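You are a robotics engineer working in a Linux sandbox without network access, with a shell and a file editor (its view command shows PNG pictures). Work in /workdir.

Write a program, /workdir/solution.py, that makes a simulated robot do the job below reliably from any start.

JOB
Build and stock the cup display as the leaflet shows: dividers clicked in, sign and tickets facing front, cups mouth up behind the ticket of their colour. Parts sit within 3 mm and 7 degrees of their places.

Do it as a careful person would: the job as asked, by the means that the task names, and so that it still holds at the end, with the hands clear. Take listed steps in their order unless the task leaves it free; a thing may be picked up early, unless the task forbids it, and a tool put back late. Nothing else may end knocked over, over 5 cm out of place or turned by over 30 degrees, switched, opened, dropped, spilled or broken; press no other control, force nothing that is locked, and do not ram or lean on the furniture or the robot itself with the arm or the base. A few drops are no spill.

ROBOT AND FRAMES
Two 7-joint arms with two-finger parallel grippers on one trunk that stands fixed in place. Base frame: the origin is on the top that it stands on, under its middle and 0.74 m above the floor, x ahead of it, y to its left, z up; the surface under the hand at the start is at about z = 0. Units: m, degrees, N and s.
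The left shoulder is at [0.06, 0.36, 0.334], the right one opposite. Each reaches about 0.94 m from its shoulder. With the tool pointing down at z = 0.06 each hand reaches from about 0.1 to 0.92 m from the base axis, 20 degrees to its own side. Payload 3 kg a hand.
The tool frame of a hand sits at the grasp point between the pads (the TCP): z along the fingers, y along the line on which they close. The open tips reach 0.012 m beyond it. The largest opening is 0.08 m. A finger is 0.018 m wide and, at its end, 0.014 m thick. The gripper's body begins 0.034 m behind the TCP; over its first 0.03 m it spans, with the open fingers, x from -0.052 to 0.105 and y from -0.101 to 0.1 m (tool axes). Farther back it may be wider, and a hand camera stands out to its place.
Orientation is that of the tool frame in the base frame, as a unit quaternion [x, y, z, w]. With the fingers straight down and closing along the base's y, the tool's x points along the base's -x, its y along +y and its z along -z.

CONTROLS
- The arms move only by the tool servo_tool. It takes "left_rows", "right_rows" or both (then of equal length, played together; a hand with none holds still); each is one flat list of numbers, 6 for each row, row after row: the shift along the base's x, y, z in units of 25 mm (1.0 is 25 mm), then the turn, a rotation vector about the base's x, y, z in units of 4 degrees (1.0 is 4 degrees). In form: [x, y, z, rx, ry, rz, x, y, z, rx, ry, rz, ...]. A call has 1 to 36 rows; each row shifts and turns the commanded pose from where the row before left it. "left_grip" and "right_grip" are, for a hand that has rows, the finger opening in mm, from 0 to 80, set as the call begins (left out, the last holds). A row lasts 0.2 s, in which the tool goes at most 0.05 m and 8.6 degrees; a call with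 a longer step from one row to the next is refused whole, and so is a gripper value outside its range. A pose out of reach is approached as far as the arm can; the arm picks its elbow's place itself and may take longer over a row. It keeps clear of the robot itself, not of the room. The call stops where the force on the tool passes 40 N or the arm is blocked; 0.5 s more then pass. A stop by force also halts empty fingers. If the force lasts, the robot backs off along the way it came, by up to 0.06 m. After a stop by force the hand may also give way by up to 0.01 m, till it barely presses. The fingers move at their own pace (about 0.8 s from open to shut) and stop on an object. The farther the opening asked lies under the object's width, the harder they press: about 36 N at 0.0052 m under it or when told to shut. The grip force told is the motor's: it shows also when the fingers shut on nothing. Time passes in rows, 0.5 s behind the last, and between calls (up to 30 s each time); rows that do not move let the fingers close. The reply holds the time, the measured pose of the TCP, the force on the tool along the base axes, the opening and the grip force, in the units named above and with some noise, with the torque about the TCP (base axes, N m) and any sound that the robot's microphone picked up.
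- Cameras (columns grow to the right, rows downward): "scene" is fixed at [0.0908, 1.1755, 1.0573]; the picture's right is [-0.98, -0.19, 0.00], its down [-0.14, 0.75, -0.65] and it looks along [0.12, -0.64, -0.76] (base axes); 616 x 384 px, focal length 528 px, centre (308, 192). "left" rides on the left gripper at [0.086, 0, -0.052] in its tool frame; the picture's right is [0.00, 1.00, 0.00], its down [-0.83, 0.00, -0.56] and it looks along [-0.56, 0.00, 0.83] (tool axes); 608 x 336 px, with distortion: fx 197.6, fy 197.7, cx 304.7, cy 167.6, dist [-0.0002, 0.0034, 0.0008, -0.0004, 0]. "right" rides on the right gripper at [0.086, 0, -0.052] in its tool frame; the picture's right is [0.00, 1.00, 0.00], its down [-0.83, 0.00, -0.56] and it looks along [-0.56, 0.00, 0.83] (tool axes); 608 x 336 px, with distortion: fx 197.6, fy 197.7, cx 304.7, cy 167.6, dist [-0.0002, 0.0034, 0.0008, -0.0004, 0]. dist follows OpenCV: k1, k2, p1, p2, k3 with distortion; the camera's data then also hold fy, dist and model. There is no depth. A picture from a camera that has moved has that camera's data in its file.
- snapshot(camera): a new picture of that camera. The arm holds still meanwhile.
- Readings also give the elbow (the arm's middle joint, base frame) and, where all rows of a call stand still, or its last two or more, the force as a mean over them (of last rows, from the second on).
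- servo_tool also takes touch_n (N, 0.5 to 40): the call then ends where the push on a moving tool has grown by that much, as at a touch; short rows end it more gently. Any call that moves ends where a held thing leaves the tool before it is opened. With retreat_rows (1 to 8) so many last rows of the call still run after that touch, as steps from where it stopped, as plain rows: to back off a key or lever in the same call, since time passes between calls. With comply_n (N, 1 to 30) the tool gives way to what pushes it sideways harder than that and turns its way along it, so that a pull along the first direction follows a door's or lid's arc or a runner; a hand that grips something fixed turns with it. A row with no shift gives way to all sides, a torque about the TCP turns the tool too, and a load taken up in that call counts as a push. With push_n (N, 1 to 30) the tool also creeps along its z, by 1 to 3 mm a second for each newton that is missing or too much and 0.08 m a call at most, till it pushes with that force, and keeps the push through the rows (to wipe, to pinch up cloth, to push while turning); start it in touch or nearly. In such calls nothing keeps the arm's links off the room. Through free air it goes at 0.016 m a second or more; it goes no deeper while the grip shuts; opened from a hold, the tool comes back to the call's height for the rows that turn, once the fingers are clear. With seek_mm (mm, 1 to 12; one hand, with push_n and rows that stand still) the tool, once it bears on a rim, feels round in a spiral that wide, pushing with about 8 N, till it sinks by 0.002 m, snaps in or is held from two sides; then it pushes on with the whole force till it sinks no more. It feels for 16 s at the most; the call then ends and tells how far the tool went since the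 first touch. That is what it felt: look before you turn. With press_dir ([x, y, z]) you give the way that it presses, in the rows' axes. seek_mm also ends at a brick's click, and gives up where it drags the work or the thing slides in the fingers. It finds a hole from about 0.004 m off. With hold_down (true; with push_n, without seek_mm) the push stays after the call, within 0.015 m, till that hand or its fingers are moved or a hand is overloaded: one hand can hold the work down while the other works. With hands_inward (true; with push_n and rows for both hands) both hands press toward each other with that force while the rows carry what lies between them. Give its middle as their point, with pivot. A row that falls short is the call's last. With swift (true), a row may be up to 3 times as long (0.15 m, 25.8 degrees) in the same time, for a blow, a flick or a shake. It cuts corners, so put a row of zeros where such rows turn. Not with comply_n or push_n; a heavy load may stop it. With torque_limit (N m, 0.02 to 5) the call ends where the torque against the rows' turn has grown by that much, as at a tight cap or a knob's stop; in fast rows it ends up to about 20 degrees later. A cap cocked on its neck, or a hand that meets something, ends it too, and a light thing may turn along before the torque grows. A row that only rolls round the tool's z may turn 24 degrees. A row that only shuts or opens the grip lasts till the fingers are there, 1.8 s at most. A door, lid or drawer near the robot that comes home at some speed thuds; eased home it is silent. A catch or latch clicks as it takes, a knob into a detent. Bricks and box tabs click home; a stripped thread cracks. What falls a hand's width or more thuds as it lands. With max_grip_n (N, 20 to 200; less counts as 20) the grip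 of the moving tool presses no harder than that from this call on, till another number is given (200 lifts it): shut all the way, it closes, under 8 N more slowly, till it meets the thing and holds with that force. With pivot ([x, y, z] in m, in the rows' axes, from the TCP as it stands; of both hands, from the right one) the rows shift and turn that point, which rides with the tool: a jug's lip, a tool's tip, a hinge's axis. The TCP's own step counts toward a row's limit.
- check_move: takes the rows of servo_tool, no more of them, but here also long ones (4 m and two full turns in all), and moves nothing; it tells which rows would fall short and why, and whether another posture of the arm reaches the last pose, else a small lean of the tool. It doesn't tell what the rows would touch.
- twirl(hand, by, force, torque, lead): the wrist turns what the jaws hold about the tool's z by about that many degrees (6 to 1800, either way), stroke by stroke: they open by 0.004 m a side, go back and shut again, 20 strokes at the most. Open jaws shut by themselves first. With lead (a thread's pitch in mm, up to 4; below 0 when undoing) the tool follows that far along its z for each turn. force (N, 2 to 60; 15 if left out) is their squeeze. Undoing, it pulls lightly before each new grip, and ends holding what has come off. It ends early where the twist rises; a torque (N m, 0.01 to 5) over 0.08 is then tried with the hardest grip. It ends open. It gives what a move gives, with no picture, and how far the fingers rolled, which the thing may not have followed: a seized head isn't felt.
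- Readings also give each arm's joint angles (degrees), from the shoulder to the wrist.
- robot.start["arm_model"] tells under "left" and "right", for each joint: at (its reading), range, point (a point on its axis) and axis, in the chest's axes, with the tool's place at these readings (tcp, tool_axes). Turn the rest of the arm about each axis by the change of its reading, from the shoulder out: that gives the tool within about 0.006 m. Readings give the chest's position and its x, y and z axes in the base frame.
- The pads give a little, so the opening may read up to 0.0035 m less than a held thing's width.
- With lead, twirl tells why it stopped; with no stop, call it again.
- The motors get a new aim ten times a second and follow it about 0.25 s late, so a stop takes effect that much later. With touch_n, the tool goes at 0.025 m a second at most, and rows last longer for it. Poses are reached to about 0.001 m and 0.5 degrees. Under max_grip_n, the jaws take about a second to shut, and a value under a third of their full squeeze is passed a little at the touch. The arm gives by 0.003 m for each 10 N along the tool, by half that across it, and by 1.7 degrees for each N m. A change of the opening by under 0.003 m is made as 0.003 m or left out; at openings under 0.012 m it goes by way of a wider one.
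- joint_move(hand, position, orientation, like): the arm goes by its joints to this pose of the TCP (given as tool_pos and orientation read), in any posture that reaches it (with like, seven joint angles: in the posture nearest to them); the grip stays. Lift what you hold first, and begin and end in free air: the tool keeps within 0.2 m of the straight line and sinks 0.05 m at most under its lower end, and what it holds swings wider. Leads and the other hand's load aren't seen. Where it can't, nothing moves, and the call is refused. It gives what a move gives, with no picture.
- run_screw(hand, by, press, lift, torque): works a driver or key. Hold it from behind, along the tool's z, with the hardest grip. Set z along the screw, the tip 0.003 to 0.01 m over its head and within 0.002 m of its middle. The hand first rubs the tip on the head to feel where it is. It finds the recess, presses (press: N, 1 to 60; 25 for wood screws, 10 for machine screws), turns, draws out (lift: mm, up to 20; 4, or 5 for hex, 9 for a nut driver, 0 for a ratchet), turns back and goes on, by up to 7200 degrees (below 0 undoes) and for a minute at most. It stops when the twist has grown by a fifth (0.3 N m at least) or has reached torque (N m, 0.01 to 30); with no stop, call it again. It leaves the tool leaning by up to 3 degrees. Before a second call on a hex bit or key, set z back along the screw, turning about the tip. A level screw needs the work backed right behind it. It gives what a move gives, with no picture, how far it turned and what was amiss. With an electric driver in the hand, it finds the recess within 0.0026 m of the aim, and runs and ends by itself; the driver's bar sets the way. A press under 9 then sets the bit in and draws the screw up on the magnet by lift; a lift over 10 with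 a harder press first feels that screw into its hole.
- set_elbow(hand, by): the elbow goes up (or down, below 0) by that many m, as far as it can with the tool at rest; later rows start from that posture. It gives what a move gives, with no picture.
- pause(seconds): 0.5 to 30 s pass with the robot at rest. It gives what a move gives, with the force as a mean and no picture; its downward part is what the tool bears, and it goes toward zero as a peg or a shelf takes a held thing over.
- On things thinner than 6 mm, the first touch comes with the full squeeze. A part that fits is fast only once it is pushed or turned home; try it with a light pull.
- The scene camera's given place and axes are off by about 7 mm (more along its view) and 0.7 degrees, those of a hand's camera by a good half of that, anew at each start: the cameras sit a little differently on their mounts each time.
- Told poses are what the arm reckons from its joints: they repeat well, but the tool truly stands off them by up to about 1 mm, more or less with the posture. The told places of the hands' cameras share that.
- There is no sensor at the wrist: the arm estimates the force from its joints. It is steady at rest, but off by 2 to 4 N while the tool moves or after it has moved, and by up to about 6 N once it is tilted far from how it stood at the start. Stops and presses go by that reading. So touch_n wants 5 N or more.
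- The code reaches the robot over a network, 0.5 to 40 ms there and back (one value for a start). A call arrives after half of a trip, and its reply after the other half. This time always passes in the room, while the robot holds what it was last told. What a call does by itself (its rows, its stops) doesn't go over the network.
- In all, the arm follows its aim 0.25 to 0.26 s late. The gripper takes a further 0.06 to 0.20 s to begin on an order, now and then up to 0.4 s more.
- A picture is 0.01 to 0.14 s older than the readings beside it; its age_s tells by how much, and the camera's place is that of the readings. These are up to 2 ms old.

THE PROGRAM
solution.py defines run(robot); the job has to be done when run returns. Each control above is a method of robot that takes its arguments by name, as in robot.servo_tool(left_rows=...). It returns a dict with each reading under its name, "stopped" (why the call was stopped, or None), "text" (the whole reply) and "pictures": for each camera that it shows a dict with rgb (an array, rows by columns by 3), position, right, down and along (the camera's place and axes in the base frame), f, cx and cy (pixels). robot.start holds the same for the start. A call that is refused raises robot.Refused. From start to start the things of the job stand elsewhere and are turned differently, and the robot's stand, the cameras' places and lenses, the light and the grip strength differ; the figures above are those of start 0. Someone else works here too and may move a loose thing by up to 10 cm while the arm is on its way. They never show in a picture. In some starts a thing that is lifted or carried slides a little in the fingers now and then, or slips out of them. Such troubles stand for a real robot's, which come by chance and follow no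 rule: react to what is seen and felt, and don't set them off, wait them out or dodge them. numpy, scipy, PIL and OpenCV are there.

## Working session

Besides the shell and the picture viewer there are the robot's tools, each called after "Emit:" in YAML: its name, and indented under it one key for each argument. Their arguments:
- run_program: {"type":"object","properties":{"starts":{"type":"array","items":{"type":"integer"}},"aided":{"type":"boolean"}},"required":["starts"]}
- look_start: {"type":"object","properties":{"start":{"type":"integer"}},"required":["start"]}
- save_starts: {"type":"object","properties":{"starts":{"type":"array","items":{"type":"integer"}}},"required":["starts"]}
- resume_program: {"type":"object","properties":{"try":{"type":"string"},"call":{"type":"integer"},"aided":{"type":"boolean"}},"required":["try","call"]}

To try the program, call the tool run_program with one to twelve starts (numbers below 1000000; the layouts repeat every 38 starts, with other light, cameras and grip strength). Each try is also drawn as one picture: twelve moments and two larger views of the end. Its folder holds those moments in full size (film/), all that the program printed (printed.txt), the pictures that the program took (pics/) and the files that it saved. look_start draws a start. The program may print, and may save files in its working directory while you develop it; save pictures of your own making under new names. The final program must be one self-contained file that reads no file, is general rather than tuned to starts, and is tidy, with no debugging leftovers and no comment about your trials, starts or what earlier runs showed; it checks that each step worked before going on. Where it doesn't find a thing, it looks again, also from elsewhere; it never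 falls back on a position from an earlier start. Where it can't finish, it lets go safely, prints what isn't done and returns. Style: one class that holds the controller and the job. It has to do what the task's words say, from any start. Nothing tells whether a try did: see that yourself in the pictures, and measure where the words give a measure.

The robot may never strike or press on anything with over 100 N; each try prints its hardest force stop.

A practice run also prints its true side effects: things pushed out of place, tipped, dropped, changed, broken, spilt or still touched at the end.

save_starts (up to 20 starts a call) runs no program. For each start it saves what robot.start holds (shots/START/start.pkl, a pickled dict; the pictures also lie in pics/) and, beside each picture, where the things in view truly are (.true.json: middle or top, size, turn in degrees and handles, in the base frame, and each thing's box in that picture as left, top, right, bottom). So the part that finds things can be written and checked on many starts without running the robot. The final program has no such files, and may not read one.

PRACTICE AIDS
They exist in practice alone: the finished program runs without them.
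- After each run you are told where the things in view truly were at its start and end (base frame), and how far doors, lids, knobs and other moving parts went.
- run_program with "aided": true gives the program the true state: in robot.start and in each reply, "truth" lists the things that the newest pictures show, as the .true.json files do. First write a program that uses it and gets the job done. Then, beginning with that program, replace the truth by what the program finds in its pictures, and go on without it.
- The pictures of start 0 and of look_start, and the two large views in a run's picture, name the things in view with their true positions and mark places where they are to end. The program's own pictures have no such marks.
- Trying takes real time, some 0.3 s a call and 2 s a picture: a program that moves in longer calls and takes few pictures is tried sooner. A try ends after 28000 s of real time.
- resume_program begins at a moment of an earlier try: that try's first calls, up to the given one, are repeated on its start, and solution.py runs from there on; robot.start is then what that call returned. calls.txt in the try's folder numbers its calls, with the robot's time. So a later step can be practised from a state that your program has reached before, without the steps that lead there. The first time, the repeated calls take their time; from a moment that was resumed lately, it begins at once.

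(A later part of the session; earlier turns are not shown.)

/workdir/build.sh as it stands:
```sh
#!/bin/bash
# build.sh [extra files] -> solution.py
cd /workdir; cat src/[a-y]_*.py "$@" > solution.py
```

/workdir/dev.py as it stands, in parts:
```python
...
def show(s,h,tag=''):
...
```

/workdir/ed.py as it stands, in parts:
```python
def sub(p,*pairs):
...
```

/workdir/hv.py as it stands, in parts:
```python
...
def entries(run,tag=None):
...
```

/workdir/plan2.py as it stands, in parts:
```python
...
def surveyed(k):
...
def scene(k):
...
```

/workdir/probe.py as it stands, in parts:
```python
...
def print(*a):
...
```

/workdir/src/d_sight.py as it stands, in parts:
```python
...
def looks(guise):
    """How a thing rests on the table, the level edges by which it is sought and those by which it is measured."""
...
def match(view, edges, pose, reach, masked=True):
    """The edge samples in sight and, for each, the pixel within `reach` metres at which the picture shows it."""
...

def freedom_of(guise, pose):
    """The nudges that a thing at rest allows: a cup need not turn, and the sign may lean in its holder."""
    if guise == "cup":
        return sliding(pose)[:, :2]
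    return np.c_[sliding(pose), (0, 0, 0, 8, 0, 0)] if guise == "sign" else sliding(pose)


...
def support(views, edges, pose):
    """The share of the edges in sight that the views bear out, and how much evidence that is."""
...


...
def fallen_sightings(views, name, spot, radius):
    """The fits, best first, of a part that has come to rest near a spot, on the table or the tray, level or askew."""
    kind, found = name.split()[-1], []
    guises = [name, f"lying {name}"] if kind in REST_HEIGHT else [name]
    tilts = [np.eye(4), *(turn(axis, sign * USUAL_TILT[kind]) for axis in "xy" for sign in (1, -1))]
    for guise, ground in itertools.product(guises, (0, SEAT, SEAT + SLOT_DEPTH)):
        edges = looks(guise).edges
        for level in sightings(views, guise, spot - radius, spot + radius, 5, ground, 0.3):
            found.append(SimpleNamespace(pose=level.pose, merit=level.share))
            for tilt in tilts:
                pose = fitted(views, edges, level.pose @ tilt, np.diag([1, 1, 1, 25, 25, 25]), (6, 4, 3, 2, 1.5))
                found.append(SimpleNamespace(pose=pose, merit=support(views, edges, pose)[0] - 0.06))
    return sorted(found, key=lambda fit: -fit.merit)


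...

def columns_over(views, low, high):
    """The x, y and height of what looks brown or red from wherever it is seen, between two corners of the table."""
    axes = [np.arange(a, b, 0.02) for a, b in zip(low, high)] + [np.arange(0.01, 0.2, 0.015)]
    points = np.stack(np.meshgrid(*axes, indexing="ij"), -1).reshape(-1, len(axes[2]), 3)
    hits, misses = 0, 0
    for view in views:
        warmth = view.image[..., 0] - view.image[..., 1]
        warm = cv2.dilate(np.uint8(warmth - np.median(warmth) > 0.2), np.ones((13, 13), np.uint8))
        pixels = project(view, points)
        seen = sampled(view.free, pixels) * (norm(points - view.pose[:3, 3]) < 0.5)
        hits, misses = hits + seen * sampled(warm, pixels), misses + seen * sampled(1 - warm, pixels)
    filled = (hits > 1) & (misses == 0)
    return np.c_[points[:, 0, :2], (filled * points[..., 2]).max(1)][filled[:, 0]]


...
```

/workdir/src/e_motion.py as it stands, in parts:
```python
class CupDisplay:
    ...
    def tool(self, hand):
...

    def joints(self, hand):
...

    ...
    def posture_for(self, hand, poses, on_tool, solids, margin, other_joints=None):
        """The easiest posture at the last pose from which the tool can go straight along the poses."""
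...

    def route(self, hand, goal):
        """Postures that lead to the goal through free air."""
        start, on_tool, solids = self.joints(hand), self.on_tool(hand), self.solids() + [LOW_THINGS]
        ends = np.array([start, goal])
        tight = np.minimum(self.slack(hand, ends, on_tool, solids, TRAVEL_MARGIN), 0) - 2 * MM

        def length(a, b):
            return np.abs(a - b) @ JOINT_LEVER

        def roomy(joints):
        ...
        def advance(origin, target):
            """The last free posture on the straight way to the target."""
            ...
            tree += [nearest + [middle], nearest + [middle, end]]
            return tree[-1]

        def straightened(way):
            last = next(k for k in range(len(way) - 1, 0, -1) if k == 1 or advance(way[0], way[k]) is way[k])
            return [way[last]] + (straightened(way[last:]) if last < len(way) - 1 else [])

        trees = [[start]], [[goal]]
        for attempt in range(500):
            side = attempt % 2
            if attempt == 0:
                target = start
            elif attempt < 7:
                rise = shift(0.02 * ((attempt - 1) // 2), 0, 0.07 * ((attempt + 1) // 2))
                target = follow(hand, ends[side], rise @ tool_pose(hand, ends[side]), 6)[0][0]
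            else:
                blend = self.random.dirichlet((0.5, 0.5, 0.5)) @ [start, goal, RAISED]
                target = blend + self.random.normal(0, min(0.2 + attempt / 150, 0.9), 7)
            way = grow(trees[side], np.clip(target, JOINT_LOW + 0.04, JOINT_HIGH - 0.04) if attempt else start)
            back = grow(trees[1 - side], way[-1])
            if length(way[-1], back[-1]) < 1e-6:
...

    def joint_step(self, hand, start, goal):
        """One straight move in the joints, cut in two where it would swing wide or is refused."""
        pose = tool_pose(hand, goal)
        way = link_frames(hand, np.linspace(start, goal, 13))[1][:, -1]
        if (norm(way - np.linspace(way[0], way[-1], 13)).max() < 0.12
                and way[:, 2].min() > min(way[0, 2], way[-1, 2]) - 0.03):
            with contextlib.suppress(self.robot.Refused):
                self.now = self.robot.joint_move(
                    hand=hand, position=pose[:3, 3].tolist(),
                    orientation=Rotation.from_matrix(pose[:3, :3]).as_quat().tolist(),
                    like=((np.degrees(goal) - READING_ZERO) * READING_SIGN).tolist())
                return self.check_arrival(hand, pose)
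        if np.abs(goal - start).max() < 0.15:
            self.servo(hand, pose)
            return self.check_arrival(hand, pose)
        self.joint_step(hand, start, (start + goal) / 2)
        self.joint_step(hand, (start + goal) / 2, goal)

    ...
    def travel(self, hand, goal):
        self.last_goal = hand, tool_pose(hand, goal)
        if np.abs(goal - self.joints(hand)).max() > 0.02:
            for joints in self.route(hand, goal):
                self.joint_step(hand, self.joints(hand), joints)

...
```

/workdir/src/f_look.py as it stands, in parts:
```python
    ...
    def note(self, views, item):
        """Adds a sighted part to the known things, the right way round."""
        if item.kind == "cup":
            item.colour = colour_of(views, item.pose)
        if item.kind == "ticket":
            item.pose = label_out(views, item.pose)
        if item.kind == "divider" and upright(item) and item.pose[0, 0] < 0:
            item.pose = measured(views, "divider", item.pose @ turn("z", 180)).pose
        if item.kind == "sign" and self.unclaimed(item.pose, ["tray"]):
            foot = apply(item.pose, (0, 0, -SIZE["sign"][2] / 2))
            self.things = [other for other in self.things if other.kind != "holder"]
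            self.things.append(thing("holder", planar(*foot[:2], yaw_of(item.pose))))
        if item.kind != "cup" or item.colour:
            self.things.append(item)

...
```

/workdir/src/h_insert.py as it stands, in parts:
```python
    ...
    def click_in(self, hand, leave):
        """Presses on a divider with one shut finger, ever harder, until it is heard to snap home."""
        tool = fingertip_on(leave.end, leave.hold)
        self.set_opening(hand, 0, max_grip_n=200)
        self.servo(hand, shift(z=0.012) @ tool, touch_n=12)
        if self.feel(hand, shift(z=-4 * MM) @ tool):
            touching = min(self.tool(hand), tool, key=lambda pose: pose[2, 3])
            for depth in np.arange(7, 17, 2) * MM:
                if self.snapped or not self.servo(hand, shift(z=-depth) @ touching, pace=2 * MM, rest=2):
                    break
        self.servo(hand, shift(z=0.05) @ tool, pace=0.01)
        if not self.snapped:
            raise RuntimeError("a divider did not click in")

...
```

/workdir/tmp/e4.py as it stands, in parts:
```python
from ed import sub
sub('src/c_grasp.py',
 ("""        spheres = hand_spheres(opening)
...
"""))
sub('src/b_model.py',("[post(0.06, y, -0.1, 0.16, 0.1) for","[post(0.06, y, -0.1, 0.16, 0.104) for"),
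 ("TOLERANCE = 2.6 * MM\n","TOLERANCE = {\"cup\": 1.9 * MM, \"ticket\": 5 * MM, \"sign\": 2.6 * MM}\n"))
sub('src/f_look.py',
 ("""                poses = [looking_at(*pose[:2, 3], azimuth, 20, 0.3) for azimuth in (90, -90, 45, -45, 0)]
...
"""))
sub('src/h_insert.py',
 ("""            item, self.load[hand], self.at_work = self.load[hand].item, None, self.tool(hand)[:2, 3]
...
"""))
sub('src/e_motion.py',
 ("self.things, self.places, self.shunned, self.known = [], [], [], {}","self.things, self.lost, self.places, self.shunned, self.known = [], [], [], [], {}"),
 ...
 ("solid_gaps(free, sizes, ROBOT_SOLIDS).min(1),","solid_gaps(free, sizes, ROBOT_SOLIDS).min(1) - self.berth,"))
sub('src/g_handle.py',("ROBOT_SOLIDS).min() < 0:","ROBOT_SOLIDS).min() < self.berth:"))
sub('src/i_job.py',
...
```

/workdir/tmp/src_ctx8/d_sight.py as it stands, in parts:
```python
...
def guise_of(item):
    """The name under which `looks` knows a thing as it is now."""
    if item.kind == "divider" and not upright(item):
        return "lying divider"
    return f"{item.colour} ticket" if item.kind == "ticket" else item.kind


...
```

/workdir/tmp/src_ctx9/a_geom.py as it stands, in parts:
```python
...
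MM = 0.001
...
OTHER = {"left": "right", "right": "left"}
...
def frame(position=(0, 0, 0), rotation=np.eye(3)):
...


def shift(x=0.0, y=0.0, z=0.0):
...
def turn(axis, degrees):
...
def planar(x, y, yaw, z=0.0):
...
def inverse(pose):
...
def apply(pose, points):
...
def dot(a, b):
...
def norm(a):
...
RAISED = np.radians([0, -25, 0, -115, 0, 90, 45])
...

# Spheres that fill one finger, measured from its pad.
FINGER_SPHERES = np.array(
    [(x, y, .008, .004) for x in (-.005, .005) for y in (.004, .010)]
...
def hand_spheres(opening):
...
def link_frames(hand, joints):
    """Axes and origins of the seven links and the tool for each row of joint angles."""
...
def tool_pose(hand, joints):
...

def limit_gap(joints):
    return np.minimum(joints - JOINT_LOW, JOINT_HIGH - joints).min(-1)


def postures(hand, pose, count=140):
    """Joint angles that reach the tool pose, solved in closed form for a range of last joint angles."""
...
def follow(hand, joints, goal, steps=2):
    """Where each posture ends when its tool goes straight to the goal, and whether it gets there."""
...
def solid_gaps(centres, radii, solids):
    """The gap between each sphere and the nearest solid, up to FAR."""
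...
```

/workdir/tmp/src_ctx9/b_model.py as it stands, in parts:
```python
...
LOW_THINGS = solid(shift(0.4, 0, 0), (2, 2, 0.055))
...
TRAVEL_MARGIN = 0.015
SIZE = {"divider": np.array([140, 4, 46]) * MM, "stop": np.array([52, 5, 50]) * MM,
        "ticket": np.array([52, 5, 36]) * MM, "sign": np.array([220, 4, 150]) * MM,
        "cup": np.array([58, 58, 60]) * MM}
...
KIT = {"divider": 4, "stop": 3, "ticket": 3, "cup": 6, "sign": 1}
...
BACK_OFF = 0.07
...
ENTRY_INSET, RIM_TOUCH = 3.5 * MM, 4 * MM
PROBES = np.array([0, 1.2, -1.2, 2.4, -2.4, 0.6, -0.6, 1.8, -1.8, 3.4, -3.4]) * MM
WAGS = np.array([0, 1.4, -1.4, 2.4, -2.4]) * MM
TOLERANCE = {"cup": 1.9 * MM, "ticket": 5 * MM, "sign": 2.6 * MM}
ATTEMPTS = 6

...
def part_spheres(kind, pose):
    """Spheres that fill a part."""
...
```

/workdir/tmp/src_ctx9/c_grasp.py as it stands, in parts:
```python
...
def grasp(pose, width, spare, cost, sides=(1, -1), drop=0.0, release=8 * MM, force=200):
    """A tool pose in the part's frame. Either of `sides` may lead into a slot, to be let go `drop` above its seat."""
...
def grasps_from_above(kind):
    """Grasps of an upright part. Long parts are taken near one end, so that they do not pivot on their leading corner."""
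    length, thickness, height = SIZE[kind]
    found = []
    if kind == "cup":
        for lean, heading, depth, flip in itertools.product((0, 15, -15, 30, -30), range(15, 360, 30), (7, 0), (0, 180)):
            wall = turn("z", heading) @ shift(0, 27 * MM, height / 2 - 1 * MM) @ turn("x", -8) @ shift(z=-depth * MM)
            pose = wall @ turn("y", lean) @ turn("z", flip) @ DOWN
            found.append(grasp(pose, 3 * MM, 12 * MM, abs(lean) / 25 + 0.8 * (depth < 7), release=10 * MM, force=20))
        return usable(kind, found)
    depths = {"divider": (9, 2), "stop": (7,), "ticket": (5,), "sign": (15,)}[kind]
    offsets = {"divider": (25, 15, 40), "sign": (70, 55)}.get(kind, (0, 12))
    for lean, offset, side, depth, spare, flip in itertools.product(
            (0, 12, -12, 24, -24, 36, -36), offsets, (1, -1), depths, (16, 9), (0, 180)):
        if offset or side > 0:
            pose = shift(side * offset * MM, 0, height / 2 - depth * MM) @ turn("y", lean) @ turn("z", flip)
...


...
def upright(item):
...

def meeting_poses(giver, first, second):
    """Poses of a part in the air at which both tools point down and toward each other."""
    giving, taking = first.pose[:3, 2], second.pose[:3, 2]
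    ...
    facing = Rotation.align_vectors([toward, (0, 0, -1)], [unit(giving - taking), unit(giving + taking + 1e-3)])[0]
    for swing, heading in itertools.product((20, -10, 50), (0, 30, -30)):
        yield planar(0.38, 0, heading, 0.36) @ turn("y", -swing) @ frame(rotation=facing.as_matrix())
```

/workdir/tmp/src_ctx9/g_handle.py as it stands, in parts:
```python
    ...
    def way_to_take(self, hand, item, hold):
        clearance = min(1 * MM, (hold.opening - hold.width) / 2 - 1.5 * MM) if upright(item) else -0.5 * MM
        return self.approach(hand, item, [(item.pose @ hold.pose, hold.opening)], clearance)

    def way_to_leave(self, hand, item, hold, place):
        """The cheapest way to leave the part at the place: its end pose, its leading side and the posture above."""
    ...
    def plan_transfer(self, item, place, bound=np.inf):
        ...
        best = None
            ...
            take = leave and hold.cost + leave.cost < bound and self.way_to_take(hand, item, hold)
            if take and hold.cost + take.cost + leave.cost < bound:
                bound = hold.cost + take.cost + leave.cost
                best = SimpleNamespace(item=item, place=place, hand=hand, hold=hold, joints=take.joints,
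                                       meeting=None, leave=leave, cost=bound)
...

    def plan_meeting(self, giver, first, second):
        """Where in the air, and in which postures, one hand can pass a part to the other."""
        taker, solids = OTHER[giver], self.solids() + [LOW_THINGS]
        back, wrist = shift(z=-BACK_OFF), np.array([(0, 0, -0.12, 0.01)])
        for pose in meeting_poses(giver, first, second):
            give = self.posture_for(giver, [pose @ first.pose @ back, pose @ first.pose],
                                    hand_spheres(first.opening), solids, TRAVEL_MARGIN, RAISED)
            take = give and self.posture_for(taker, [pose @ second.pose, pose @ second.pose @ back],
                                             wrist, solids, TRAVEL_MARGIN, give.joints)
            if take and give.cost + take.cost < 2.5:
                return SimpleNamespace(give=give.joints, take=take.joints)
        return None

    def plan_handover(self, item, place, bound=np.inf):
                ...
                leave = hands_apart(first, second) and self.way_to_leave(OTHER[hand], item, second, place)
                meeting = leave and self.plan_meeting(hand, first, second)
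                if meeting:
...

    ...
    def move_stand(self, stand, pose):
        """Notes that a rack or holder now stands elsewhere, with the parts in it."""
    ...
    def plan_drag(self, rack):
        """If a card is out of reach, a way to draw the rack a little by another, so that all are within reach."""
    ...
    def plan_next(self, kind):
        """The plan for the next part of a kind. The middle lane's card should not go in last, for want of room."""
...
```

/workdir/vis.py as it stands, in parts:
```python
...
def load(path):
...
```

```bash
cd /workdir; grep -n "ticket" runs/048_start102/log.txt | head -12 | cut -c1-200; awk '/ticket/{c++} c>=1' runs/048_start102/log.txt | sed -n 1,60p | cut -c1-170
```

```text
64:[538s 825r] ticket green [107.8 132. ] r w52 lean0 at[0,0,17] op54 to [204.2 260.1] side-1 c2.0
65:  seen ticket [-0.3,1.3,0.0] y0 t0 share 0.67
73:  placed ticket [-0.1,-0.8,0.0] y1 t0 fit [0. 0. 0.] share 0.60 True 
74:[590s 894r] ticket yellow [147.1   2.4] r w52 lean25 at[0,0,17] op54 to [204.1 330.1] side1 c2.6
75:  seen ticket [0.1,0.7,0.0] y1 t0 share 0.62
80:  placed ticket [-0.1,0.1,0.0] y-0 t0 fit [0. 0. 0.] share 0.61 True 
81:[630s 950r] ticket red [127.7  67.4] r w52 lean20 at[0,-4,20] op64 to [204.1 400.1] side-1 c3.5
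82:  seen ticket [-0.1,0.2,0.0] y0 t0 share 0.75
97:  placed ticket ? fit [3.1 5.9 0. ] share 0.42 False 
98:[707s 1051r] ticket red [198.1 403.2] r w52 lean20 at[0,-4,20] op54 to [204.1 400.1] side-1 c4.6
99:  seen ticket ? share 0.41
100:SAY Setback: the right hand missed a ticket.
[538s 825r] ticket green [107.8 132. ] r w52 lean0 at[0,0,17] op54 to [204.2 260.1] side-1 c2.0
  seen ticket [-0.3,1.3,0.0] y0 t0 share 0.67
    feel True [5.  0.2 2.2] [(0.1, 5)]
    feel True [-3.8  0.2 -0.2] [(0.2, 6)]
    feel True [-3.5  0.3 -0.4] [(0.1, 5)]
    feel False [-3.8 -1.8  4.1] []
    along False [ 0.8 -1.8  4.4]
    feel False [ 0.6 -1.5  6.1] []
    SLID 2.2
  placed ticket [-0.1,-0.8,0.0] y1 t0 fit [0. 0. 0.] share 0.60 True 
[590s 894r] ticket yellow [147.1   2.4] r w52 lean25 at[0,0,17] op54 to [204.1 330.1] side1 c2.6
  seen ticket [0.1,0.7,0.0] y1 t0 share 0.62
    feel False [4.8 0.  1.8] []
    feel False [-2.7 -0.4  4. ] []
    along False [ 0.4 -0.5  5. ]
    feel False [-0.3 -0.3  5.6] [(1.5, 0)]
  placed ticket [-0.1,0.1,0.0] y-0 t0 fit [0. 0. 0.] share 0.61 True 
[630s 950r] ticket red [127.7  67.4] r w52 lean20 at[0,-4,20] op64 to [204.1 400.1] side-1 c3.5
  seen ticket [-0.1,0.2,0.0] y0 t0 share 0.75
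    feel True [ 4.6  0.2 -4.1] [(0.1, 5)]
    feel True [-3.3 -0.5  0.3] [(0.2, 3)]
    feel True [-4.   1.3 -1.9] [(0.1, 3)]
    feel True [-2.7 -0.3 -1.9] [(0.2, 4)]
    feel True [-3.   1.8 -2. ] [(0.1, 3)]
    feel True [-4.1 -2.7 -1.8] [(0.2, 4)]
    feel True [-3.4  1.  -1.5] [(0.1, 4)]
    feel True [-3.5  0.2 -1.4] [(0.2, 3)]
    feel True [-3.4  0.8 -1.6] [(0.1, 4)]
    feel True [-3.5 -1.8 -1.4] [(0.2, 4)]
    feel False [-2.5  4.   4.7] []
    along False [2.7 4.4 3.1]
    feel False [3.4 2.7 9.7] []
    SLID -4.1
  placed ticket ? fit [3.1 5.9 0. ] share 0.42 False 
[707s 1051r] ticket red [198.1 403.2] r w52 lean20 at[0,-4,20] op54 to [204.1 400.1] side-1 c4.6
  seen ticket ? share 0.41
SAY Setback: the right hand missed a ticket.
  RECOVER 722s Setback: the right hand missed a ticket.  [('r', array([204.1, 406.3, 104.7]), np.float64(54.4))]
      far red ticket 3 [198. 403.] [([169, 395, 2], 89, 0.88)]
      close red ticket 3 [169. 395.] [([168, 394, 2], 89, 0.89)]
    truth ticket red [167. 395.   3.] (-90.0, 90) off 40.6 now 1.3
    missing []
SAY Setback: no way to bring a ticket to its place.
  RECOVER 763s Setback: no way to bring a ticket to its place.  [('l', array([261.1, 407.4, 271.6]), np.float64(79.9))]
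    missing []
SAY Setback: no way to bring a ticket to its place.
  RECOVER 783s Setback: no way to bring a ticket to its place.  [('l', array([191. , 480.3, 271.7]), np.float64(79.9))]
    missing []
SAY Setback: no way to bring a ticket to its place.
  RECOVER 800s Setback: no way to bring a ticket to its place.  [('l', array([190.3, 480.6, 271.3]), np.float64(79.9))]
    missing []
SAY Setback: no way to bring a ticket to its place.
[824s 1194r] cup red [350.1  60.5] r w3 lean8 at[-18,18,22] op15 to [267.1 400.1] side0 c1.0
  seen cup [-0.3,0.5,0.0] y0 t0 share 0.69
    feel True left 3.4 [(0.0, 4)]
  placed cup [0.1,0.1,0.0] y0 t0 fit [-0.4 -0.2  0. ] share 0.71 True 
[860s 1242r] cup yellow [308.8 -69.6] r w3 lean8 at[-6,25,22] op15 to [267.1 330.1] side0 c0.9
  seen cup [-1.2,-0.6,0.0] y0 t0 share 0.64
    feel False left 3.4 []
  placed cup [0.2,-0.1,0.0] y0 t0 fit [1.  0.5 0. ] share 0.72 True 
```

```bash
cd /workdir; cat plan2.py; echo ----; cat pl3.py | head -30; echo ---; cat mock.py; echo; cat st.py; grep -h "along" runs/048_*/log.txt runs/050_*/log.txt | wc -l
```

```text
"plan2.py <layouts> [-v] [kind]: plans from the surveyed things of earlier runs"
import sys,json,time,glob,re; sys.path.insert(0,'/workdir')
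from solution import *
import solution as S, mock
def surveyed(k):
    for f in sorted(glob.glob('/workdir/runs/0[3-9]*/meta.json'))[::-1]:
        if int(re.search(r'start(\d+)',f).group(1))%38==k:
            for m in json.load(open(f)):
                if isinstance(m,dict) and len(m.get('things',[]))>=20 and not any(t[3] for t in m['things']): return m['things']
def scene(k):
    s=CupDisplay(mock.Mock(S,k)); s.things=[thing(a,np.array(p),c) for a,c,p,_ in surveyed(k)]
    s.tray=s.things[0]; s.rack=next(t for t in s.things if t.kind=='rack')
    for t in s.things:
        if t.kind in('stop','ticket'): t.stand=s.rack
    s.fixtures=[TABLE,*WALLS,solid(shift(.615,s.tray.pose[1,3]+.1,.133)@turn('y',35.6)@shift(.05),(.06,.22,.17))]
    s.places=places_in(s.tray.pose); s.park('left'); s.park('right'); return s
def play(s,kind,verbose=False):
    o=[]
    while any(t.kind==kind and not t.place for t in s.things) and len(o)<14:
        d=kind in('stop','ticket') and s.plan_drag(s.rack)
        if d: o.append('DRAG'); s.move_stand(s.rack,frame(d.step)@s.rack.pose)
        try: p=s.plan_next(kind)
        except RuntimeError as e: o.append('FAIL'); s.things=[t for t in s.things if t.kind!=kind or t.place]; break
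        if verbose: print(desc(p))
        p.item.pose=p.leave.end; p.item.stand=None
        if any(p.place is q for q in s.places): p.place.item=p.item; p.item.place=p.place; o.append(('H' if p.meeting else '')+('e' if p.leave.hold.drop else '')+'%.1f'%p.cost)
        else: o.append('Hstand' if p.meeting else 'stand' if upright(p.item) else 'lay')
    return kind[0]+':'+','.join(o)
if __name__=='__main__':
    for k in [int(a) for a in sys.argv[1:] if a.isdigit()]:
        s=scene(k); t0=time.time(); only=[a for a in sys.argv if a in SIZE] or KIT
        print(k,'y%.2f'%s.tray.pose[1,3],*[play(s,kind,'-v' in sys.argv) for kind in only],'t',round(time.time()-t0),flush=True)
----
from plan2 import *
rng=np.random.default_rng(int(sys.argv[1]))
for n in range(8):
    k=int(rng.choice([0,3,6,8,12,11])); kind=rng.choice(['stop','ticket']); s=scene(k); t0=time.time()
    for q in s.places:
        if q.kind=='divider' or q.kind=='stop' and kind=='ticket':
            it=next(t for t in s.things if t.kind==q.kind and not t.place); it.pose,it.stand,it.place,q.item=q.pose,None,q,it
    its=[t for t in s.things if t.kind==kind]; it=its[rng.integers(3)]; it.stand=None
    while True:
        P=planar(rng.uniform(.15,.45),s.tray.pose[1,3]+rng.uniform(-.35,.1),rng.uniform(0,360),.0025)@turn('x',rng.choice([90,-90]))
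        sp=part_spheres(kind,shift(z=.005)@P)
        if solid_gaps(sp[:,:3],sp[:,3],s.solids([it])[1:]+list(ROBOT_SOLIDS)).min()>.005: break
    it.pose=P
    print(k,kind,mm(P[:2,3]),round(yaw_of(P)),play(s,kind),round(time.time()-t0),flush=True)
---
import pickle, numpy as np
from scipy.spatial.transform import Rotation
class Mock:
    class Refused(Exception): pass
    def __init__(s,S,start):
        s.S=S; s.start=pickle.load(open(f'/workdir/shots/{start}/start.pkl','rb')); s.st=dict(s.start); s.calls=0; s.jm=0
        s.q={h:np.radians(S.READING_SIGN*np.array(s.st[h+'_joint angles'])+S.READING_ZERO) for h in S.HANDS}
    def out(s,stopped=None):
        S=s.S; s.st=dict(s.st); s.calls+=1
        for h in S.HANDS:
            T=S.tool_pose(h,s.q[h]); s.st[h+'_tool_pos']=T[:3,3]; s.st[h+'_orientation']=Rotation.from_matrix(T[:3,:3]).as_quat()
            s.st[h+'_joint angles']=(np.degrees(s.q[h])-S.READING_ZERO)*S.READING_SIGN
        s.st['stopped']=stopped; s.st['text']=''; return s.st
    def joint_move(s,hand,position,orientation,like):
        s.jm+=1; s.q[hand]=np.radians(s.S.READING_SIGN*np.array(like)+s.S.READING_ZERO); return s.out()
    def servo_tool(s,**k):
        S=s.S
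        for h in S.HANDS:
            if h+'_grip' in k: s.st[h+'_width']=k[h+'_grip']/1000
            for r in np.reshape(k.get(h+'_rows',[]),(-1,6)):
                T=S.tool_pose(h,s.q[h]); T[:3,3]+=r[:3]*.025; T[:3,:3]=Rotation.from_rotvec(r[3:]*4,degrees=True).as_matrix()@T[:3,:3]
                s.q[h]=S.follow(h,s.q[h],T,1)[0][0]
        return s.out()
    def snapshot(s,camera): return s.out()

import re,glob,sys,collections
C=collections.Counter(); S=collections.defaultdict(list)
for f in sorted(sum((glob.glob(f'runs/{p}_*/log.txt') for p in sys.argv[1:]),[])):
    for b in re.split(r'\n(?=\[\d+s)',open(f).read())[1:]:
        h=b.split('\n')[0]; k=h.split()[2]; w=re.findall(r' w(\d+) ',h); key=(k,'>'.join(w)); C[key]+=1
        m=re.search(r'SLID (\S+)',b); n=len(re.findall(r'feel True \[ ?-',b)); say=re.search(r'SAY Setback: (.*)',b); bad=re.search(r'placed.*False',b)
        if (m and abs(float(m[1]))>2.9) or n>2 or bad or (say and 'SLIP' not in b): S[key].append(f"{f[5:8]}:{f.split('start')[1].split('/')[0]}"+(f" sl{m[1]}" if m else '')+(f" p{n}" if n>1 else '')+(' off' if bad else '')+(' '+say[1][-22:] if say else ''))
for k in sorted(C): print(k,C[k],'; '.join(S[k]))
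223
```

```bash
cd /workdir; cat > al.py <<'E'
import glob,re,collections,numpy as np,sys
A=collections.defaultdict(list)
for f in [f for r in sys.argv[1:] for f in sorted(glob.glob(f'runs/{r}_*/log.txt'))]:
    for b in re.split(r'\n(?=\[\d+s)',open(f).read())[1:]:
        m=re.match(r'\S+ \S+ (\w+).* w(\d+) ',b); al=re.findall(r'along (\w+) \[ *(\S+) +(\S+) +([-\d.]+)',b)
        if m and al: A[m[1],m[2]].append((float(al[-1][1]),float(al[-1][2]),f[5:17]))
for k,v in A.items():
    a=np.array([x[:2] for x in v]); print(k,len(a),'along',np.percentile(a[:,0],[0,5,50,95,100]).round(1),sorted(a[:,0])[-3:],'across',np.percentile(a[:,1],[0,5,50,95,100]).round(1))
E
python3 al.py 048 050; grep -A3 -B12 "slipped" runs/048_start103/log.txt runs/048_start109/log.txt | cut -c19-200 | grep -v "feel\|along\|press"
```

```text
('divider', '4') 79 along [-2.8 -1.   0.5  1.7  3.7] [np.float64(2.0), np.float64(2.9), np.float64(3.7)] across [-0.9 -0.6  0.1  0.6  1.1]
('stop', '5') 33 along [-1.  -0.4  0.5  1.6  2. ] [np.float64(1.6), np.float64(1.7), np.float64(2.0)] across [-0.7 -0.5  0.   0.2  0.3]
('stop', '52') 27 along [0.1 0.2 0.6 0.8 0.9] [np.float64(0.8), np.float64(0.8), np.float64(0.9)] across [-2.8 -0.8  0.2  0.7  0.9]
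('ticket', '52') 60 along [-1.1  0.   0.6  1.5  2.7] [np.float64(1.6), np.float64(2.1), np.float64(2.7)] across [-3.2 -1.8 -0.3  1.3  4.4]
('sign', '4') 20 along [-0.2  0.1  1.8  4.3  4.4] [np.float64(4.0), np.float64(4.3), np.float64(4.4)] across [-0.8 -0.7  0.   0.8  0.9]
log.txt-SURVEY tray [302.  -69.6] 0.05 missing [] maxerr 1.7 unmatched 0 fixtures 37 lying 1 86s 196r
log.txt-[86s 199r] divider  [286.7 204.1] l w4 lean0 at[25,0,14] op20 to [ 302.1 -174.6] side1 c1.9
log.txt-  seen divider [-0.7,0.0,0.0] y-0 t0 share 0.55
log.txt:SAY Setback: a divider slipped out of the left hand.
log.txt:  RECOVER 139s Setback: a divider slipped out of the left hand. stopped (left hand): the held thing left the tool; the commanded pose is now the measured  [('l', array([ 275.
log.txt-      far divider 3 [ 250. -100.] [([310, -194, 14], 108, 0.81)]
log.txt-      close divider 3 [ 310. -194.] [([309, -195, 14], 108, 0.77)]
log.txt-    truth divider None [ 309. -194.   14.] (72.0, 106) off 316.3 now 0.9

log.txt-[167s 278r] divider  [284.3 253.5] r w4 lean0 at[25,0,14] op20 to [301.7  -4.7] side1 c0.6
log.txt-  seen divider [-0.1,-0.6,0.0] y0 t0 share 0.57
log.txt-  placed divider [0.3,-0.3,0.0] y-0 t0 fit [0. 0. 0.] share 0.57 True 
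log.txt-[221s 348r] divider  [209.1 191.3] r w4 lean0 at[25,0,14] op20 to [301.7  65.3] side1 c0.4
log.txt-  seen divider [-0.1,-0.4,0.0] y-0 t0 share 0.66
log.txt-  ! r [233.  197.6 107.1] e [0. 0. 0.] [0. 0. 0.] F [0 0 0] w 0.0 stopped in row 2 (right hand): the held thing left the tool; the commanded pose is now the measured one 
log.txt:SAY Setback: a divider slipped out of the right hand.
log.txt:  RECOVER 234s Setback: a divider slipped out of the right hand. stopped in row 2 (right hand): the held thing left the tool; the commanded pose is now the [('r', array([233.
log.txt-    truth cup green [ 292. -137.   30.] (-39.0, 0) off 59.4 now 59.4
log.txt-    truth divider None [210. 216.   4.] (104.0, 96) off 208.1 now 0.9
log.txt-    missing []

log.txt-  seen divider [0.4,0.0,-0.1] y-0 t96 share 0.82
log.txt-  placed divider [0.3,-0.3,0.0] y-0 t0 fit [0. 0. 0.] share 0.82 True 
log.txt-[334s 499r] divider  [287.4 409.2] l w46 lean96 at[0,-8,0] op60 -> w4 lean24 at[-40,0,14] op20 to [301.6 135.3] side-1 c2.1
log.txt-  seen divider ? share 0.74
log.txt:SAY Setback: a divider slipped out of the left hand.
log.txt:  RECOVER 372s Setback: a divider slipped out of the left hand. stopped (left hand): the held thing left the tool; the commanded pose is now the measured  [('l', array([197.6
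log.txt-      far divider 3 [200. 896.] []
log.txt-    truth cup green [ 292. -137.   30.] (-39.0, 0) off 59.4 now 0.7
log.txt-    missing ['divider']
```

```bash
cd /workdir; cp -r src tmp/src_ctx10; ./build.sh dev.py; cat > rt.py <<'E'
from plan2 import *
def setq(s,h,q): s.robot.q[h]=np.array(q); s.now=s.robot.out()
def carry(s,h,q0,q1,item,hold):
    setq(s,h,q0); s.robot.st[h+'_width']=hold.width; s.now=s.robot.out(); s.load[h]=SimpleNamespace(item=item,hold=hold,pose=inverse(hold.pose)); t=time.time()
    try: way=[q0]+s.route(h,q1)
    except RuntimeError: return 'NOWAY'
    finally: s.load[h]=None; setq(s,h,RAISED)
    P=np.vstack([link_frames(h,np.linspace(a,b,20))[1][:,-1] for a,b in zip(way,way[1:])])
    a,b=P[0],P[-1]; u=np.clip((P-a)@(b-a)/dot(b-a,b-a),0,1); dev=norm((P-a-u[:,None]*(b-a))[:,:2]).max()
    R.append((item.kind,dev,P[:,2].max()-max(a[2],b[2]),norm(np.diff(P,axis=0)).sum(),norm(b-a),time.time()-t,P[:,2].max()))
    return f"d{dev*100:.0f}z{P[:,2].max()*100:.0f}"+('!' if dev>.15 or P[:,2].max()>max(a[2],b[2])+.12 else '')
R=[]
for k in [int(a) for a in sys.argv[1:] if a.isdigit()]:
    if not surveyed(k): continue
    s=scene(k); o=[]
    for kind in [a for a in sys.argv if a in SIZE] or KIT:
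      for _ in range(10):
        if not any(t.kind==kind and not t.place for t in s.things): break
        d=kind in('stop','ticket') and s.plan_drag(s.rack)
        if d: s.move_stand(s.rack,frame(d.step)@s.rack.pose)
        try: p=s.plan_next(kind)
        except RuntimeError: o.append('FAIL'); break
        if p.meeting: o.append('H'+carry(s,p.hand,p.joints,p.meeting.give,p.item,p.hold)); o.append('h'+carry(s,p.leave.hand,p.meeting.take,p.leave.joints,p.item,p.leave.hold))
        else: o.append(kind[0]+carry(s,p.hand,p.joints,p.leave.joints,p.item,p.hold))
        p.item.pose=p.leave.end; p.item.stand=None
        if any(p.place is q for q in s.places): p.place.item=p.item; p.item.place=p.place
    print(k,len(o),*[x for x in o if x[-1] in '!YL' or x[0] in 'Hh'],flush=True)
A=np.array([r[1:] for r in R]); print(len(A),'dev,rise,len,direct,time,top'); print(np.percentile(A,[50,75,90,100],axis=0).round(2))
E
(timeout 550 python3 rt.py 0 1 2 3 4 5 6 7 8 > tmp/a.txt 2>&1 & timeout 550 python3 rt.py 24 25 26 27 28 29 30 31 33 > tmp/b.txt 2>&1; wait); cat tmp/a.txt tmp/b.txt
```

```text
0 17 dd9z29! dd7z29! dd45z28!
1 19 Hd17z37! hd9z44 dd4z27! sd15z32! td2z26!
2 17 dd27z26! dd5z27! dd7z33! sd17z43! td2z26! td4z39!
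3 19 dd26z21! Hd7z37 hd4z43 sd19z23!
4 17
5 18 dd4z31!
6 18 Hd3z37 hd2z41 sd2z27! td2z26!
7 17 dd26z31!
8 18 dd10z28! sd5z32! sd39z23! td27z17! td35z47! td42z25!
160 dev,rise,len,direct,time,top
[[0.02 0.03 0.33 0.28 0.02 0.16]
 [0.05 0.07 0.48 0.35 0.03 0.23]
 [0.09 0.14 0.65 0.42 0.06 0.28]
 [0.45 0.35 1.49 0.67 0.39 0.47]]
24 17 dd9z27! sd18z32! td13z25!
25 19 dd7z27! dd15z26! dd21z25! Hd27z37! hd8z43 sd4z32! sd43z24! td5z32! td39z38!
26 17 dd10z34! dd26z21! dd19z21! sd19z26! td12z29!
27 18 dd5z25! Hd6z37 hd2z41 sd4z33! td19z19! td21z34!
28 17 td26z31!
29 17 td4z33!
30 17 dd27z22! dd34z27! sd3z27! sd4z27!
31 17 dd23z32! dd5z34! sd42z30! td23z40! cd7z33!
33 18 Hd24z37! hd3z43
157 dev,rise,len,direct,time,top
[[0.02 0.03 0.33 0.3  0.02 0.16]
 [0.05 0.07 0.5  0.36 0.04 0.24]
 [0.18 0.14 0.72 0.43 0.08 0.32]
 [0.43 0.28 1.65 0.87 0.55 0.43]]
```

```bash
cd /workdir
python3 - <<'E'
from ed import sub
sub('src/a_geom.py',
('''def limit_gap(joints):''','''def tool_track(hand, way):
    """The places that the tool passes when the joints go straight from each posture to the next."""
    return link_frames(hand, np.linspace(way[:-1], way[1:], 13, axis=1).reshape(-1, 7))[1][:, -1]


def detour(hand, way):
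    """How far the tool strays from the straight line between the first and the last of some postures."""
    track = tool_track(hand, way)
    line = np.linspace(track[0], track[-1], 40)
    return norm(track[:, None] - line).min(1).max()


def limit_gap(joints):'''))
sub('src/e_motion.py',
('''        way = link_frames(hand, np.linspace(start, goal, 13))[1][:, -1]
        if (norm(way - np.linspace(way[0], way[-1], 13)).max() < 0.12
                and way[:, 2].min() > min(way[0, 2], way[-1, 2]) - 0.03):
''','''        track = tool_track(hand, [start, goal])
        if (norm(track - np.linspace(track[0], track[-1], len(track))).max() < 0.12
                and track[:, 2].min() > min(track[0, 2], track[-1, 2]) - 0.03):
'''),
('''    def joint_step(self''','''    def short_route(self, hand, goal):
        """Of several routes, the one that keeps a load nearest to the straight line, and so low over the bench."""
        start, routes = self.joints(hand), [self.route(hand, goal)]
        with contextlib.suppress(RuntimeError):
            while self.load[hand] and len(routes) < 12 and detour(hand, [start, *routes[-1]]) > 0.1 + 0.01 * len(routes):
                routes.append(self.route(hand, goal, len(routes)))
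        return min(routes, key=lambda way: detour(hand, [start, *way]))

    def joint_step(self'''),
('''            for joints in self.route(hand, goal):''','''            for joints in self.short_route(hand, goal):'''),
('''    def route(self, hand, goal):
        """Postures that lead to the goal through free air."""''','''    def route(self, hand, goal, direct=False):
        """Postures that lead to the goal through free air. A direct one is sought with the tool near the straight line."""'''),
('''        for attempt in range(500):
            side = attempt % 2
            if attempt == 0:
                target = start
''','''        for attempt in range(1 if direct else 0, 500):
            side = attempt % 2
            if attempt == 0:
                target = start
            elif direct and attempt < 40:
                share = self.random.uniform(0.2, 0.8)
                target = start + share * (goal - start) + self.random.normal(0, 0.1 + attempt / 100, 7)
                via = shift(self.random.uniform(0, 0.1), 0, self.random.uniform(0, 0.1))
                via[:3, 3] += (1 - share, share) @ link_frames(hand, ends)[1][:, -1]
                target = follow(hand, target, frame(via[:3, 3], tool_pose(hand, target)[:3, :3]), 8)[0][0]
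'''),
('''            last = next(k for k in range(len(way) - 1, 0, -1) if k == 1 or advance(way[0], way[k]) is way[k])
''','''            last = next(k for k in range(len(way) - 1, 0, -1) if k == 1 or advance(way[0], way[k]) is way[k]
                        and not (direct and detour(hand, [way[0], way[k]]) > detour(hand, way[:k + 1])))
'''))
sub('src/g_handle.py',
('''            if take and hold.cost + take.cost + leave.cost < bound:
                bound = hold.cost + take.cost + leave.cost
                best''','''            cost = take and hold.cost + take.cost + leave.cost + 4 * max(detour(hand, [take.joints, leave.joints]) - 0.08, 0)
            if take and cost < bound:
                bound = cost
                best'''))
E
sed -i 's/s.route(h,q1)/s.short_route(h,q1)/' rt.py; ./build.sh dev.py;  (timeout 550 python3 rt.py 0 1 2 3 4 5 6 7 8 > tmp/a.txt 2>&1 & timeout 550 python3 rt.py 24 25 26 27 28 29 30 31 33 > tmp/b.txt 2>&1; wait); cat tmp/a.txt tmp/b.txt
```

```text
0 17
1 19 Hd13z38 hd5z44
2 17
3 19 Hd7z37 hd4z43
4 17
5 18
6 18 Hd3z37 hd2z41
7 17
8 18
160 dev,rise,len,direct,time,top
[[0.02 0.03 0.32 0.28 0.02 0.16]
 [0.04 0.04 0.4  0.35 0.03 0.19]
 [0.07 0.07 0.49 0.42 0.12 0.22]
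 [0.13 0.1  0.75 0.67 1.16 0.44]]
24 17
25 19 Hd13z37 hd8z43
26 17 dd17z14!
27 18 Hd6z37 hd2z41
28 17
29 17
30 17
31 17
33 18 Hd24z37! hd3z43
157 dev,rise,len,direct,time,top
[[0.02 0.03 0.33 0.3  0.02 0.16]
 [0.04 0.04 0.42 0.36 0.04 0.18]
 [0.07 0.07 0.49 0.43 0.16 0.23]
 [0.24 0.1  0.98 0.87 5.05 0.43]]
```

```bash
cd /workdir; python3 - <<'E'
from ed import sub
sub('src/c_grasp.py',
('''def meeting_poses(giver, first, second):
    """Poses of a part in the air at which both tools point down and toward each other."""''',
'''def meeting_poses(giver, first, second, y):
    """Poses of a part in the air at which both tools point down and toward each other: low and near y to begin with."""'''),
('''    for swing, heading in itertools.product((20, -10, 50), (0, 30, -30)):
        yield planar(0.38, 0, heading, 0.36) @ turn("y", -swing) @ frame(rotation=facing.as_matrix())''',
'''    spots = [(np.clip(y, -0.25, 0.25), 0.17), (np.clip(y, -0.15, 0.15), 0.24), (0, 0.36)]
    for (y, z), swing, heading in itertools.product(spots, (20, -10, 50), (0, 30, -30)):
        yield planar(0.38, y, heading, z) @ turn("y", -swing) @ frame(rotation=facing.as_matrix())'''))
sub('src/g_handle.py',
('''    def plan_meeting(self, giver, first, second):
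        """Where in the air, and in which postures, one hand can pass a part to the other."""
        taker, solids = OTHER[giver], self.solids() + [LOW_THINGS]
        back, wrist = shift(z=-BACK_OFF), np.array([(0, 0, -0.12, 0.01)])
        for pose in meeting_poses(giver, first, second):
            give = self.posture_for(giver, [pose @ first.pose @ back, pose @ first.pose],
                                    hand_spheres(first.opening), solids, TRAVEL_MARGIN, RAISED)
            take = give and self.posture_for(taker, [pose @ second.pose, pose @ second.pose @ back],
                                             wrist, solids, TRAVEL_MARGIN, give.joints)
            if take and give.cost + take.cost < 2.5:
                return SimpleNamespace(give=give.joints, take=take.joints)
        return None
''','''    def plan_meeting(self, giver, item, first, second, picked):
        """Where in the air, and in which postures, one hand can pass a part to the other from the posture `picked`."""
        taker, solids = OTHER[giver], self.solids(without=[item]) + [LOW_THINGS]
        back, best = shift(z=-BACK_OFF), None
        loaded = np.vstack([hand_spheres(first.opening), part_spheres(item.kind, inverse(first.pose))])
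        for pose in meeting_poses(giver, first, second, item.pose[1, 3]):
            spheres = np.vstack([hand_spheres(second.wide), part_spheres(item.kind, inverse(second.pose))])
            if solid_gaps(apply(pose @ second.pose, spheres[:, :3]), spheres[:, 3], solids).min() < TRAVEL_MARGIN:
                continue
            give = self.posture_for(giver, [pose @ first.pose @ back, pose @ first.pose], loaded, solids, TRAVEL_MARGIN, RAISED)
            take = give and self.posture_for(taker, [pose @ second.pose, pose @ second.pose @ back],
                                             WRIST_SPHERE, solids, TRAVEL_MARGIN, give.joints)
            if take and give.cost + take.cost < 3:
                cost = give.cost + take.cost + 10 * detour(giver, [picked, give.joints]) + 5 * pose[2, 3]
                if not best or cost < best.cost:
                    best = SimpleNamespace(give=give.joints, take=take.joints, cost=cost)
            if best and best.cost < 3.5:
                break
        return best
'''),
('''self.plan_meeting(hand, first, second)''','''self.plan_meeting(hand, item, first, second, take.joints)'''))
sub('src/a_geom.py',('''
# Spheres that fill one finger''','''WRIST_SPHERE = np.array([(0, 0, -.12, .01)])

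# Spheres that fill one finger'''))
E
sed -i 's/o.append(.H.+carry/o.append("H%.1f"%p.meeting.cost+carry/' rt.py; ./build.sh dev.py;  (time timeout 550 python3 rt.py $(seq 0 18) divider > tmp/a.txt 2>&1 & timeout 550 python3 rt.py $(seq 19 37) divider > tmp/b.txt 2>&1; wait); cat tmp/a.txt tmp/b.txt | grep -v "^[0-9]* 4$"
```

```text
1 6 H2.8d4z18 hd3z25
3 5 H2.7d3z28 hd0z23
6 5 H3.0d1z25 hd3z31
12 6 H3.4d10z28 hd5z31 H3.3d5z35 hd6z43
78 dev,rise,len,direct,time,top
[[0.03 0.03 0.31 0.26 0.02 0.16]
 [0.05 0.04 0.39 0.32 0.09 0.2 ]
 [0.06 0.08 0.47 0.39 0.45 0.24]
 [0.1  0.11 0.57 0.49 3.51 0.43]]
19 5 H3.3d0z18 hd0z23
25 6 H3.4d7z18 hd9z24
26 4 dd17z14!
27 5 H3.3d3z25 hd3z31
32 5 H4.3d15z24 hd6z24
33 5 H4.3d5z37 hd5z43
74 dev,rise,len,direct,time,top
[[0.03 0.03 0.34 0.27 0.03 0.17]
 [0.05 0.06 0.43 0.35 0.12 0.2 ]
 [0.07 0.08 0.52 0.45 0.4  0.23]
 [0.17 0.1  0.66 0.59 5.1  0.43]]
real	2m47.215s
user	2m44.016s
sys	0m0.315s
```

```bash
cd /workdir; python3 - <<'E'
from ed import sub
sub('src/b_model.py',
('''2.4, -2.4, 0.6, -0.6, 1.8, -1.8, 3.4, -3.4]) * MM''','''2.4, -2.4, 0.6, -0.6, 1.8, -1.8]) * MM'''),
('ATTEMPTS = 6','ATTEMPTS = 8'))
sub('src/c_grasp.py',
('''grasp(pose, 3 * MM, 12 * MM, abs(lean) / 25''','''grasp(pose, 3 * MM, 10 * MM, abs(lean) / 25'''))
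sub('src/g_handle.py',
('''clearance = min(1 * MM, (hold.opening - hold.width) / 2 - 1.5 * MM) if upright(item) else -0.5 * MM
''','''clearance = min(1 * MM, (hold.opening - hold.width) / 2 - 1.5 * MM)
        if item.kind == "cup" or not upright(item):
            clearance = -0.5 * MM
'''))
sub('src/h_insert.py',('np.arange(7, 17, 2) * MM','np.arange(4, 17, 1.5) * MM'))
sub('src/d_sight.py',
('''np.diag([1, 1, 1, 25, 25, 25]), (6, 4, 3, 2, 1.5))''','''TUMBLING, (6, 4, 3, 2, 1.5))'''),
('''def freedom_of(''','''TUMBLING = np.diag([1, 1, 1, 25, 25, 25])


def freedom_of('''))
sub('src/f_look.py',
('''        if item.kind == "sign" and self.unclaimed''','''        if item.kind == "divider" and not upright(item):
            item.pose = nose_found(views, item.pose)
        if item.kind == "sign" and self.unclaimed'''))
sub('src/d_sight.py',
('''def columns_over(''','''def nose_found(views, pose):
    """Of the two ways round in which a fallen divider may lie, the one whose rounded corners the views show."""
    edges = looks("lying divider").edges
    corners = edges[(np.abs(edges[:, 3]) > 0.2) & (np.abs(edges[:, 5]) > 0.2)]
    return max((pose, pose @ turn("z", 180)), key=lambda pose: support(views, corners, pose)[0])


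def columns_over('''))
E
./build.sh dev.py; cat x5.py | head -30; ls runs | tr '\n' ' ' | cut -c1-100; grep -l "far divider" runs/*/log.txt | tr '\n' ' '
```

```text
def run(robot):
    s=CupDisplay(robot); h='left'; s.fixtures=[TABLE]
    def lying():
        s.look(h); return min((t for t in s.truth if t.kind=='divider'),key=lambda t:norm(t.pose[:3,3]-s.tool(h)[:3,3]))
    try:
      for n,(rise,force,lean) in enumerate([(1,200,0),(1,20,0),(.5,200,10)]*8):
        t=lying()
        if t.raw[1]<90: log('up'); break
        yaw=yaw_of(t.pose); now=yaw_of(s.tool(h)@DOWN); yaw=now+(yaw-now+90)%180-90
        tips=.0125*np.cos(np.radians(lean))+.009*np.sin(np.radians(lean))
        tool=planar(*t.pose[:2,3],yaw,tips)@turn('y',lean)@DOWN
        s.set_opening(h,.06); s.servo(h,shift(z=.07)@tool,shift(z=.03)@tool); s.servo(h,tool,touch_n=8,pace=.003)
        s.quiet=[]
        if _feel(s,h,shift(z=-.004)@s.aim[h]): s.servo(h,shift(z=rise*MM)@s.aim[h],rest=1)
        z=s.tool(h)[2,3]; s.set_opening(h,0,max_grip_n=force); w0=s.opening(h); st=s.now['stopped']
        s.rise(h,.07); w1=s.opening(h); u=lying(); up=planar(.36,.56,n*23%90-45+round((yaw-0)/180)*180,.1)@turn('y',lean)@DOWN
        s.servo(h,up)
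        for k in range(2): s.servo(h,shift(.04,0,.06)@up@turn('x',25),shift(-.0,0,.03)@up@turn('y',-25),up,pace=.05)
        w2=s.opening(h); v=lying()
        s.servo(h,shift(z=tips+.002-.1)@up,touch_n=8); w3=s.opening(h)
        log('rise',rise,'F',force,'lean',lean,'z',mm(z),'w',mm([w0,w1,w2,w3]),u.raw[1],mm(u.pose[2,3]),v.raw[1],mm(v.pose[2,3]),st or '')
        s.set_opening(h,.06); s.rise(h,.07)
    except BaseException: log('CRASH',_tb.format_exc()[-700:])
002_start1 004_start5 005_start19 006_start4 007_start4 008_start4 009_start4 010_start4 011_start6 
runs/045_start14/log.txt runs/045_start3/log.txt runs/045_start9/log.txt runs/048_start103/log.txt runs/048_start109/log.txt 
```

```bash
cd /workdir; cat > nose.py <<'E'
from hv import *
import glob
for f in sorted(glob.glob('runs/04[58]_*/meta.json')+glob.glob('runs/050_*/meta.json')):
    M=json.load(open(f)); r=f.split('/')[1]
    first=[i for i,m in enumerate(M) if m['tag']=='look_again' and any(t[0]=='divider' and t[2][2][2]<.7 for t in m['things']) and M[i-1]['tag'] in('survey','recover')]
    if not first: continue
    V=entries(r)
    for i in first:
        j=i-1
        while j>0 and M[j-1]['tag']==M[i-1]['tag']: j-=1
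        views=V[j:i] if M[i-1]['tag']=='survey' else V[max(j,i-3):i]
        if M[i-1]['tag']=='survey':
            for v in views:
                mount=next((w.mount for w in V[i:] if w.hand==v.hand),None)
                if mount is not None: v.pose=v.tool@mount
        for t in V[i].things:
            if t.kind=='divider' and not upright(t):
                e=looks("lying divider").edges; c=e[(np.abs(e[:,3])>.2)&(np.abs(e[:,5])>.2)]
                print(r,M[i-1]['tag'],len(views),[[round(float(support(vs,c,p)[0]),2) for p in (t.pose,t.pose@turn('z',180))] for vs in (views,[V[i]])],len(c))
E
python3 nose.py
```

```text
045_start14 recover 3 [[0.75, 0.12], [0.47, 0.08]] 48
045_start14 recover 3 [[0.88, 0.42], [0.87, 0.08]] 48
045_start14 recover 3 [[0.95, 0.28], [0.96, 0.08]] 48
045_start14 recover 3 [[0.95, 0.36], [0.96, 0.23]] 48
045_start14 recover 3 [[0.95, 0.35], [0.96, 0.15]] 48
045_start14 recover 3 [[0.95, 0.3], [0.81, 0.0]] 48
045_start3 survey 20 [[0.88, 0.29], [0.97, 0.16]] 48
045_start3 recover 3 [[0.72, 0.3], [0.98, 0.25]] 48
045_start3 recover 3 [[0.29, 0.25], [0.28, 0.16]] 48
048_start101 survey 20 [[0.82, 0.51], [0.49, 0.46]] 48
048_start103 survey 20 [[0.72, 0.41], [0.89, 0.08]] 48
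048_start103 recover 3 [[0.0, 0.0], [0.0, 0.0]] 48
048_start103 recover 3 [[0.51, 0.82], [0.17, 0.97]] 48
048_start108 survey 20 [[0.94, 0.54], [0.99, 0.0]] 48
048_start108 recover 3 [[0.97, 0.45], [0.96, 0.0]] 48
048_start109 survey 20 [[0.66, 0.45], [0.41, 0.0]] 48
048_start109 recover 3 [[0.57, 0.41], [0.5, 0.0]] 48
048_start109 recover 3 [[0.96, 0.49], [0.81, 0.16]] 48
050_start115 survey 20 [[0.95, 0.49], [0.99, 0.05]] 48
050_start117 survey 20 [[0.87, 0.26], [0.88, 0.24]] 48
050_start117 recover 3 [[0.96, 0.43], [0.96, 0.08]] 48
```

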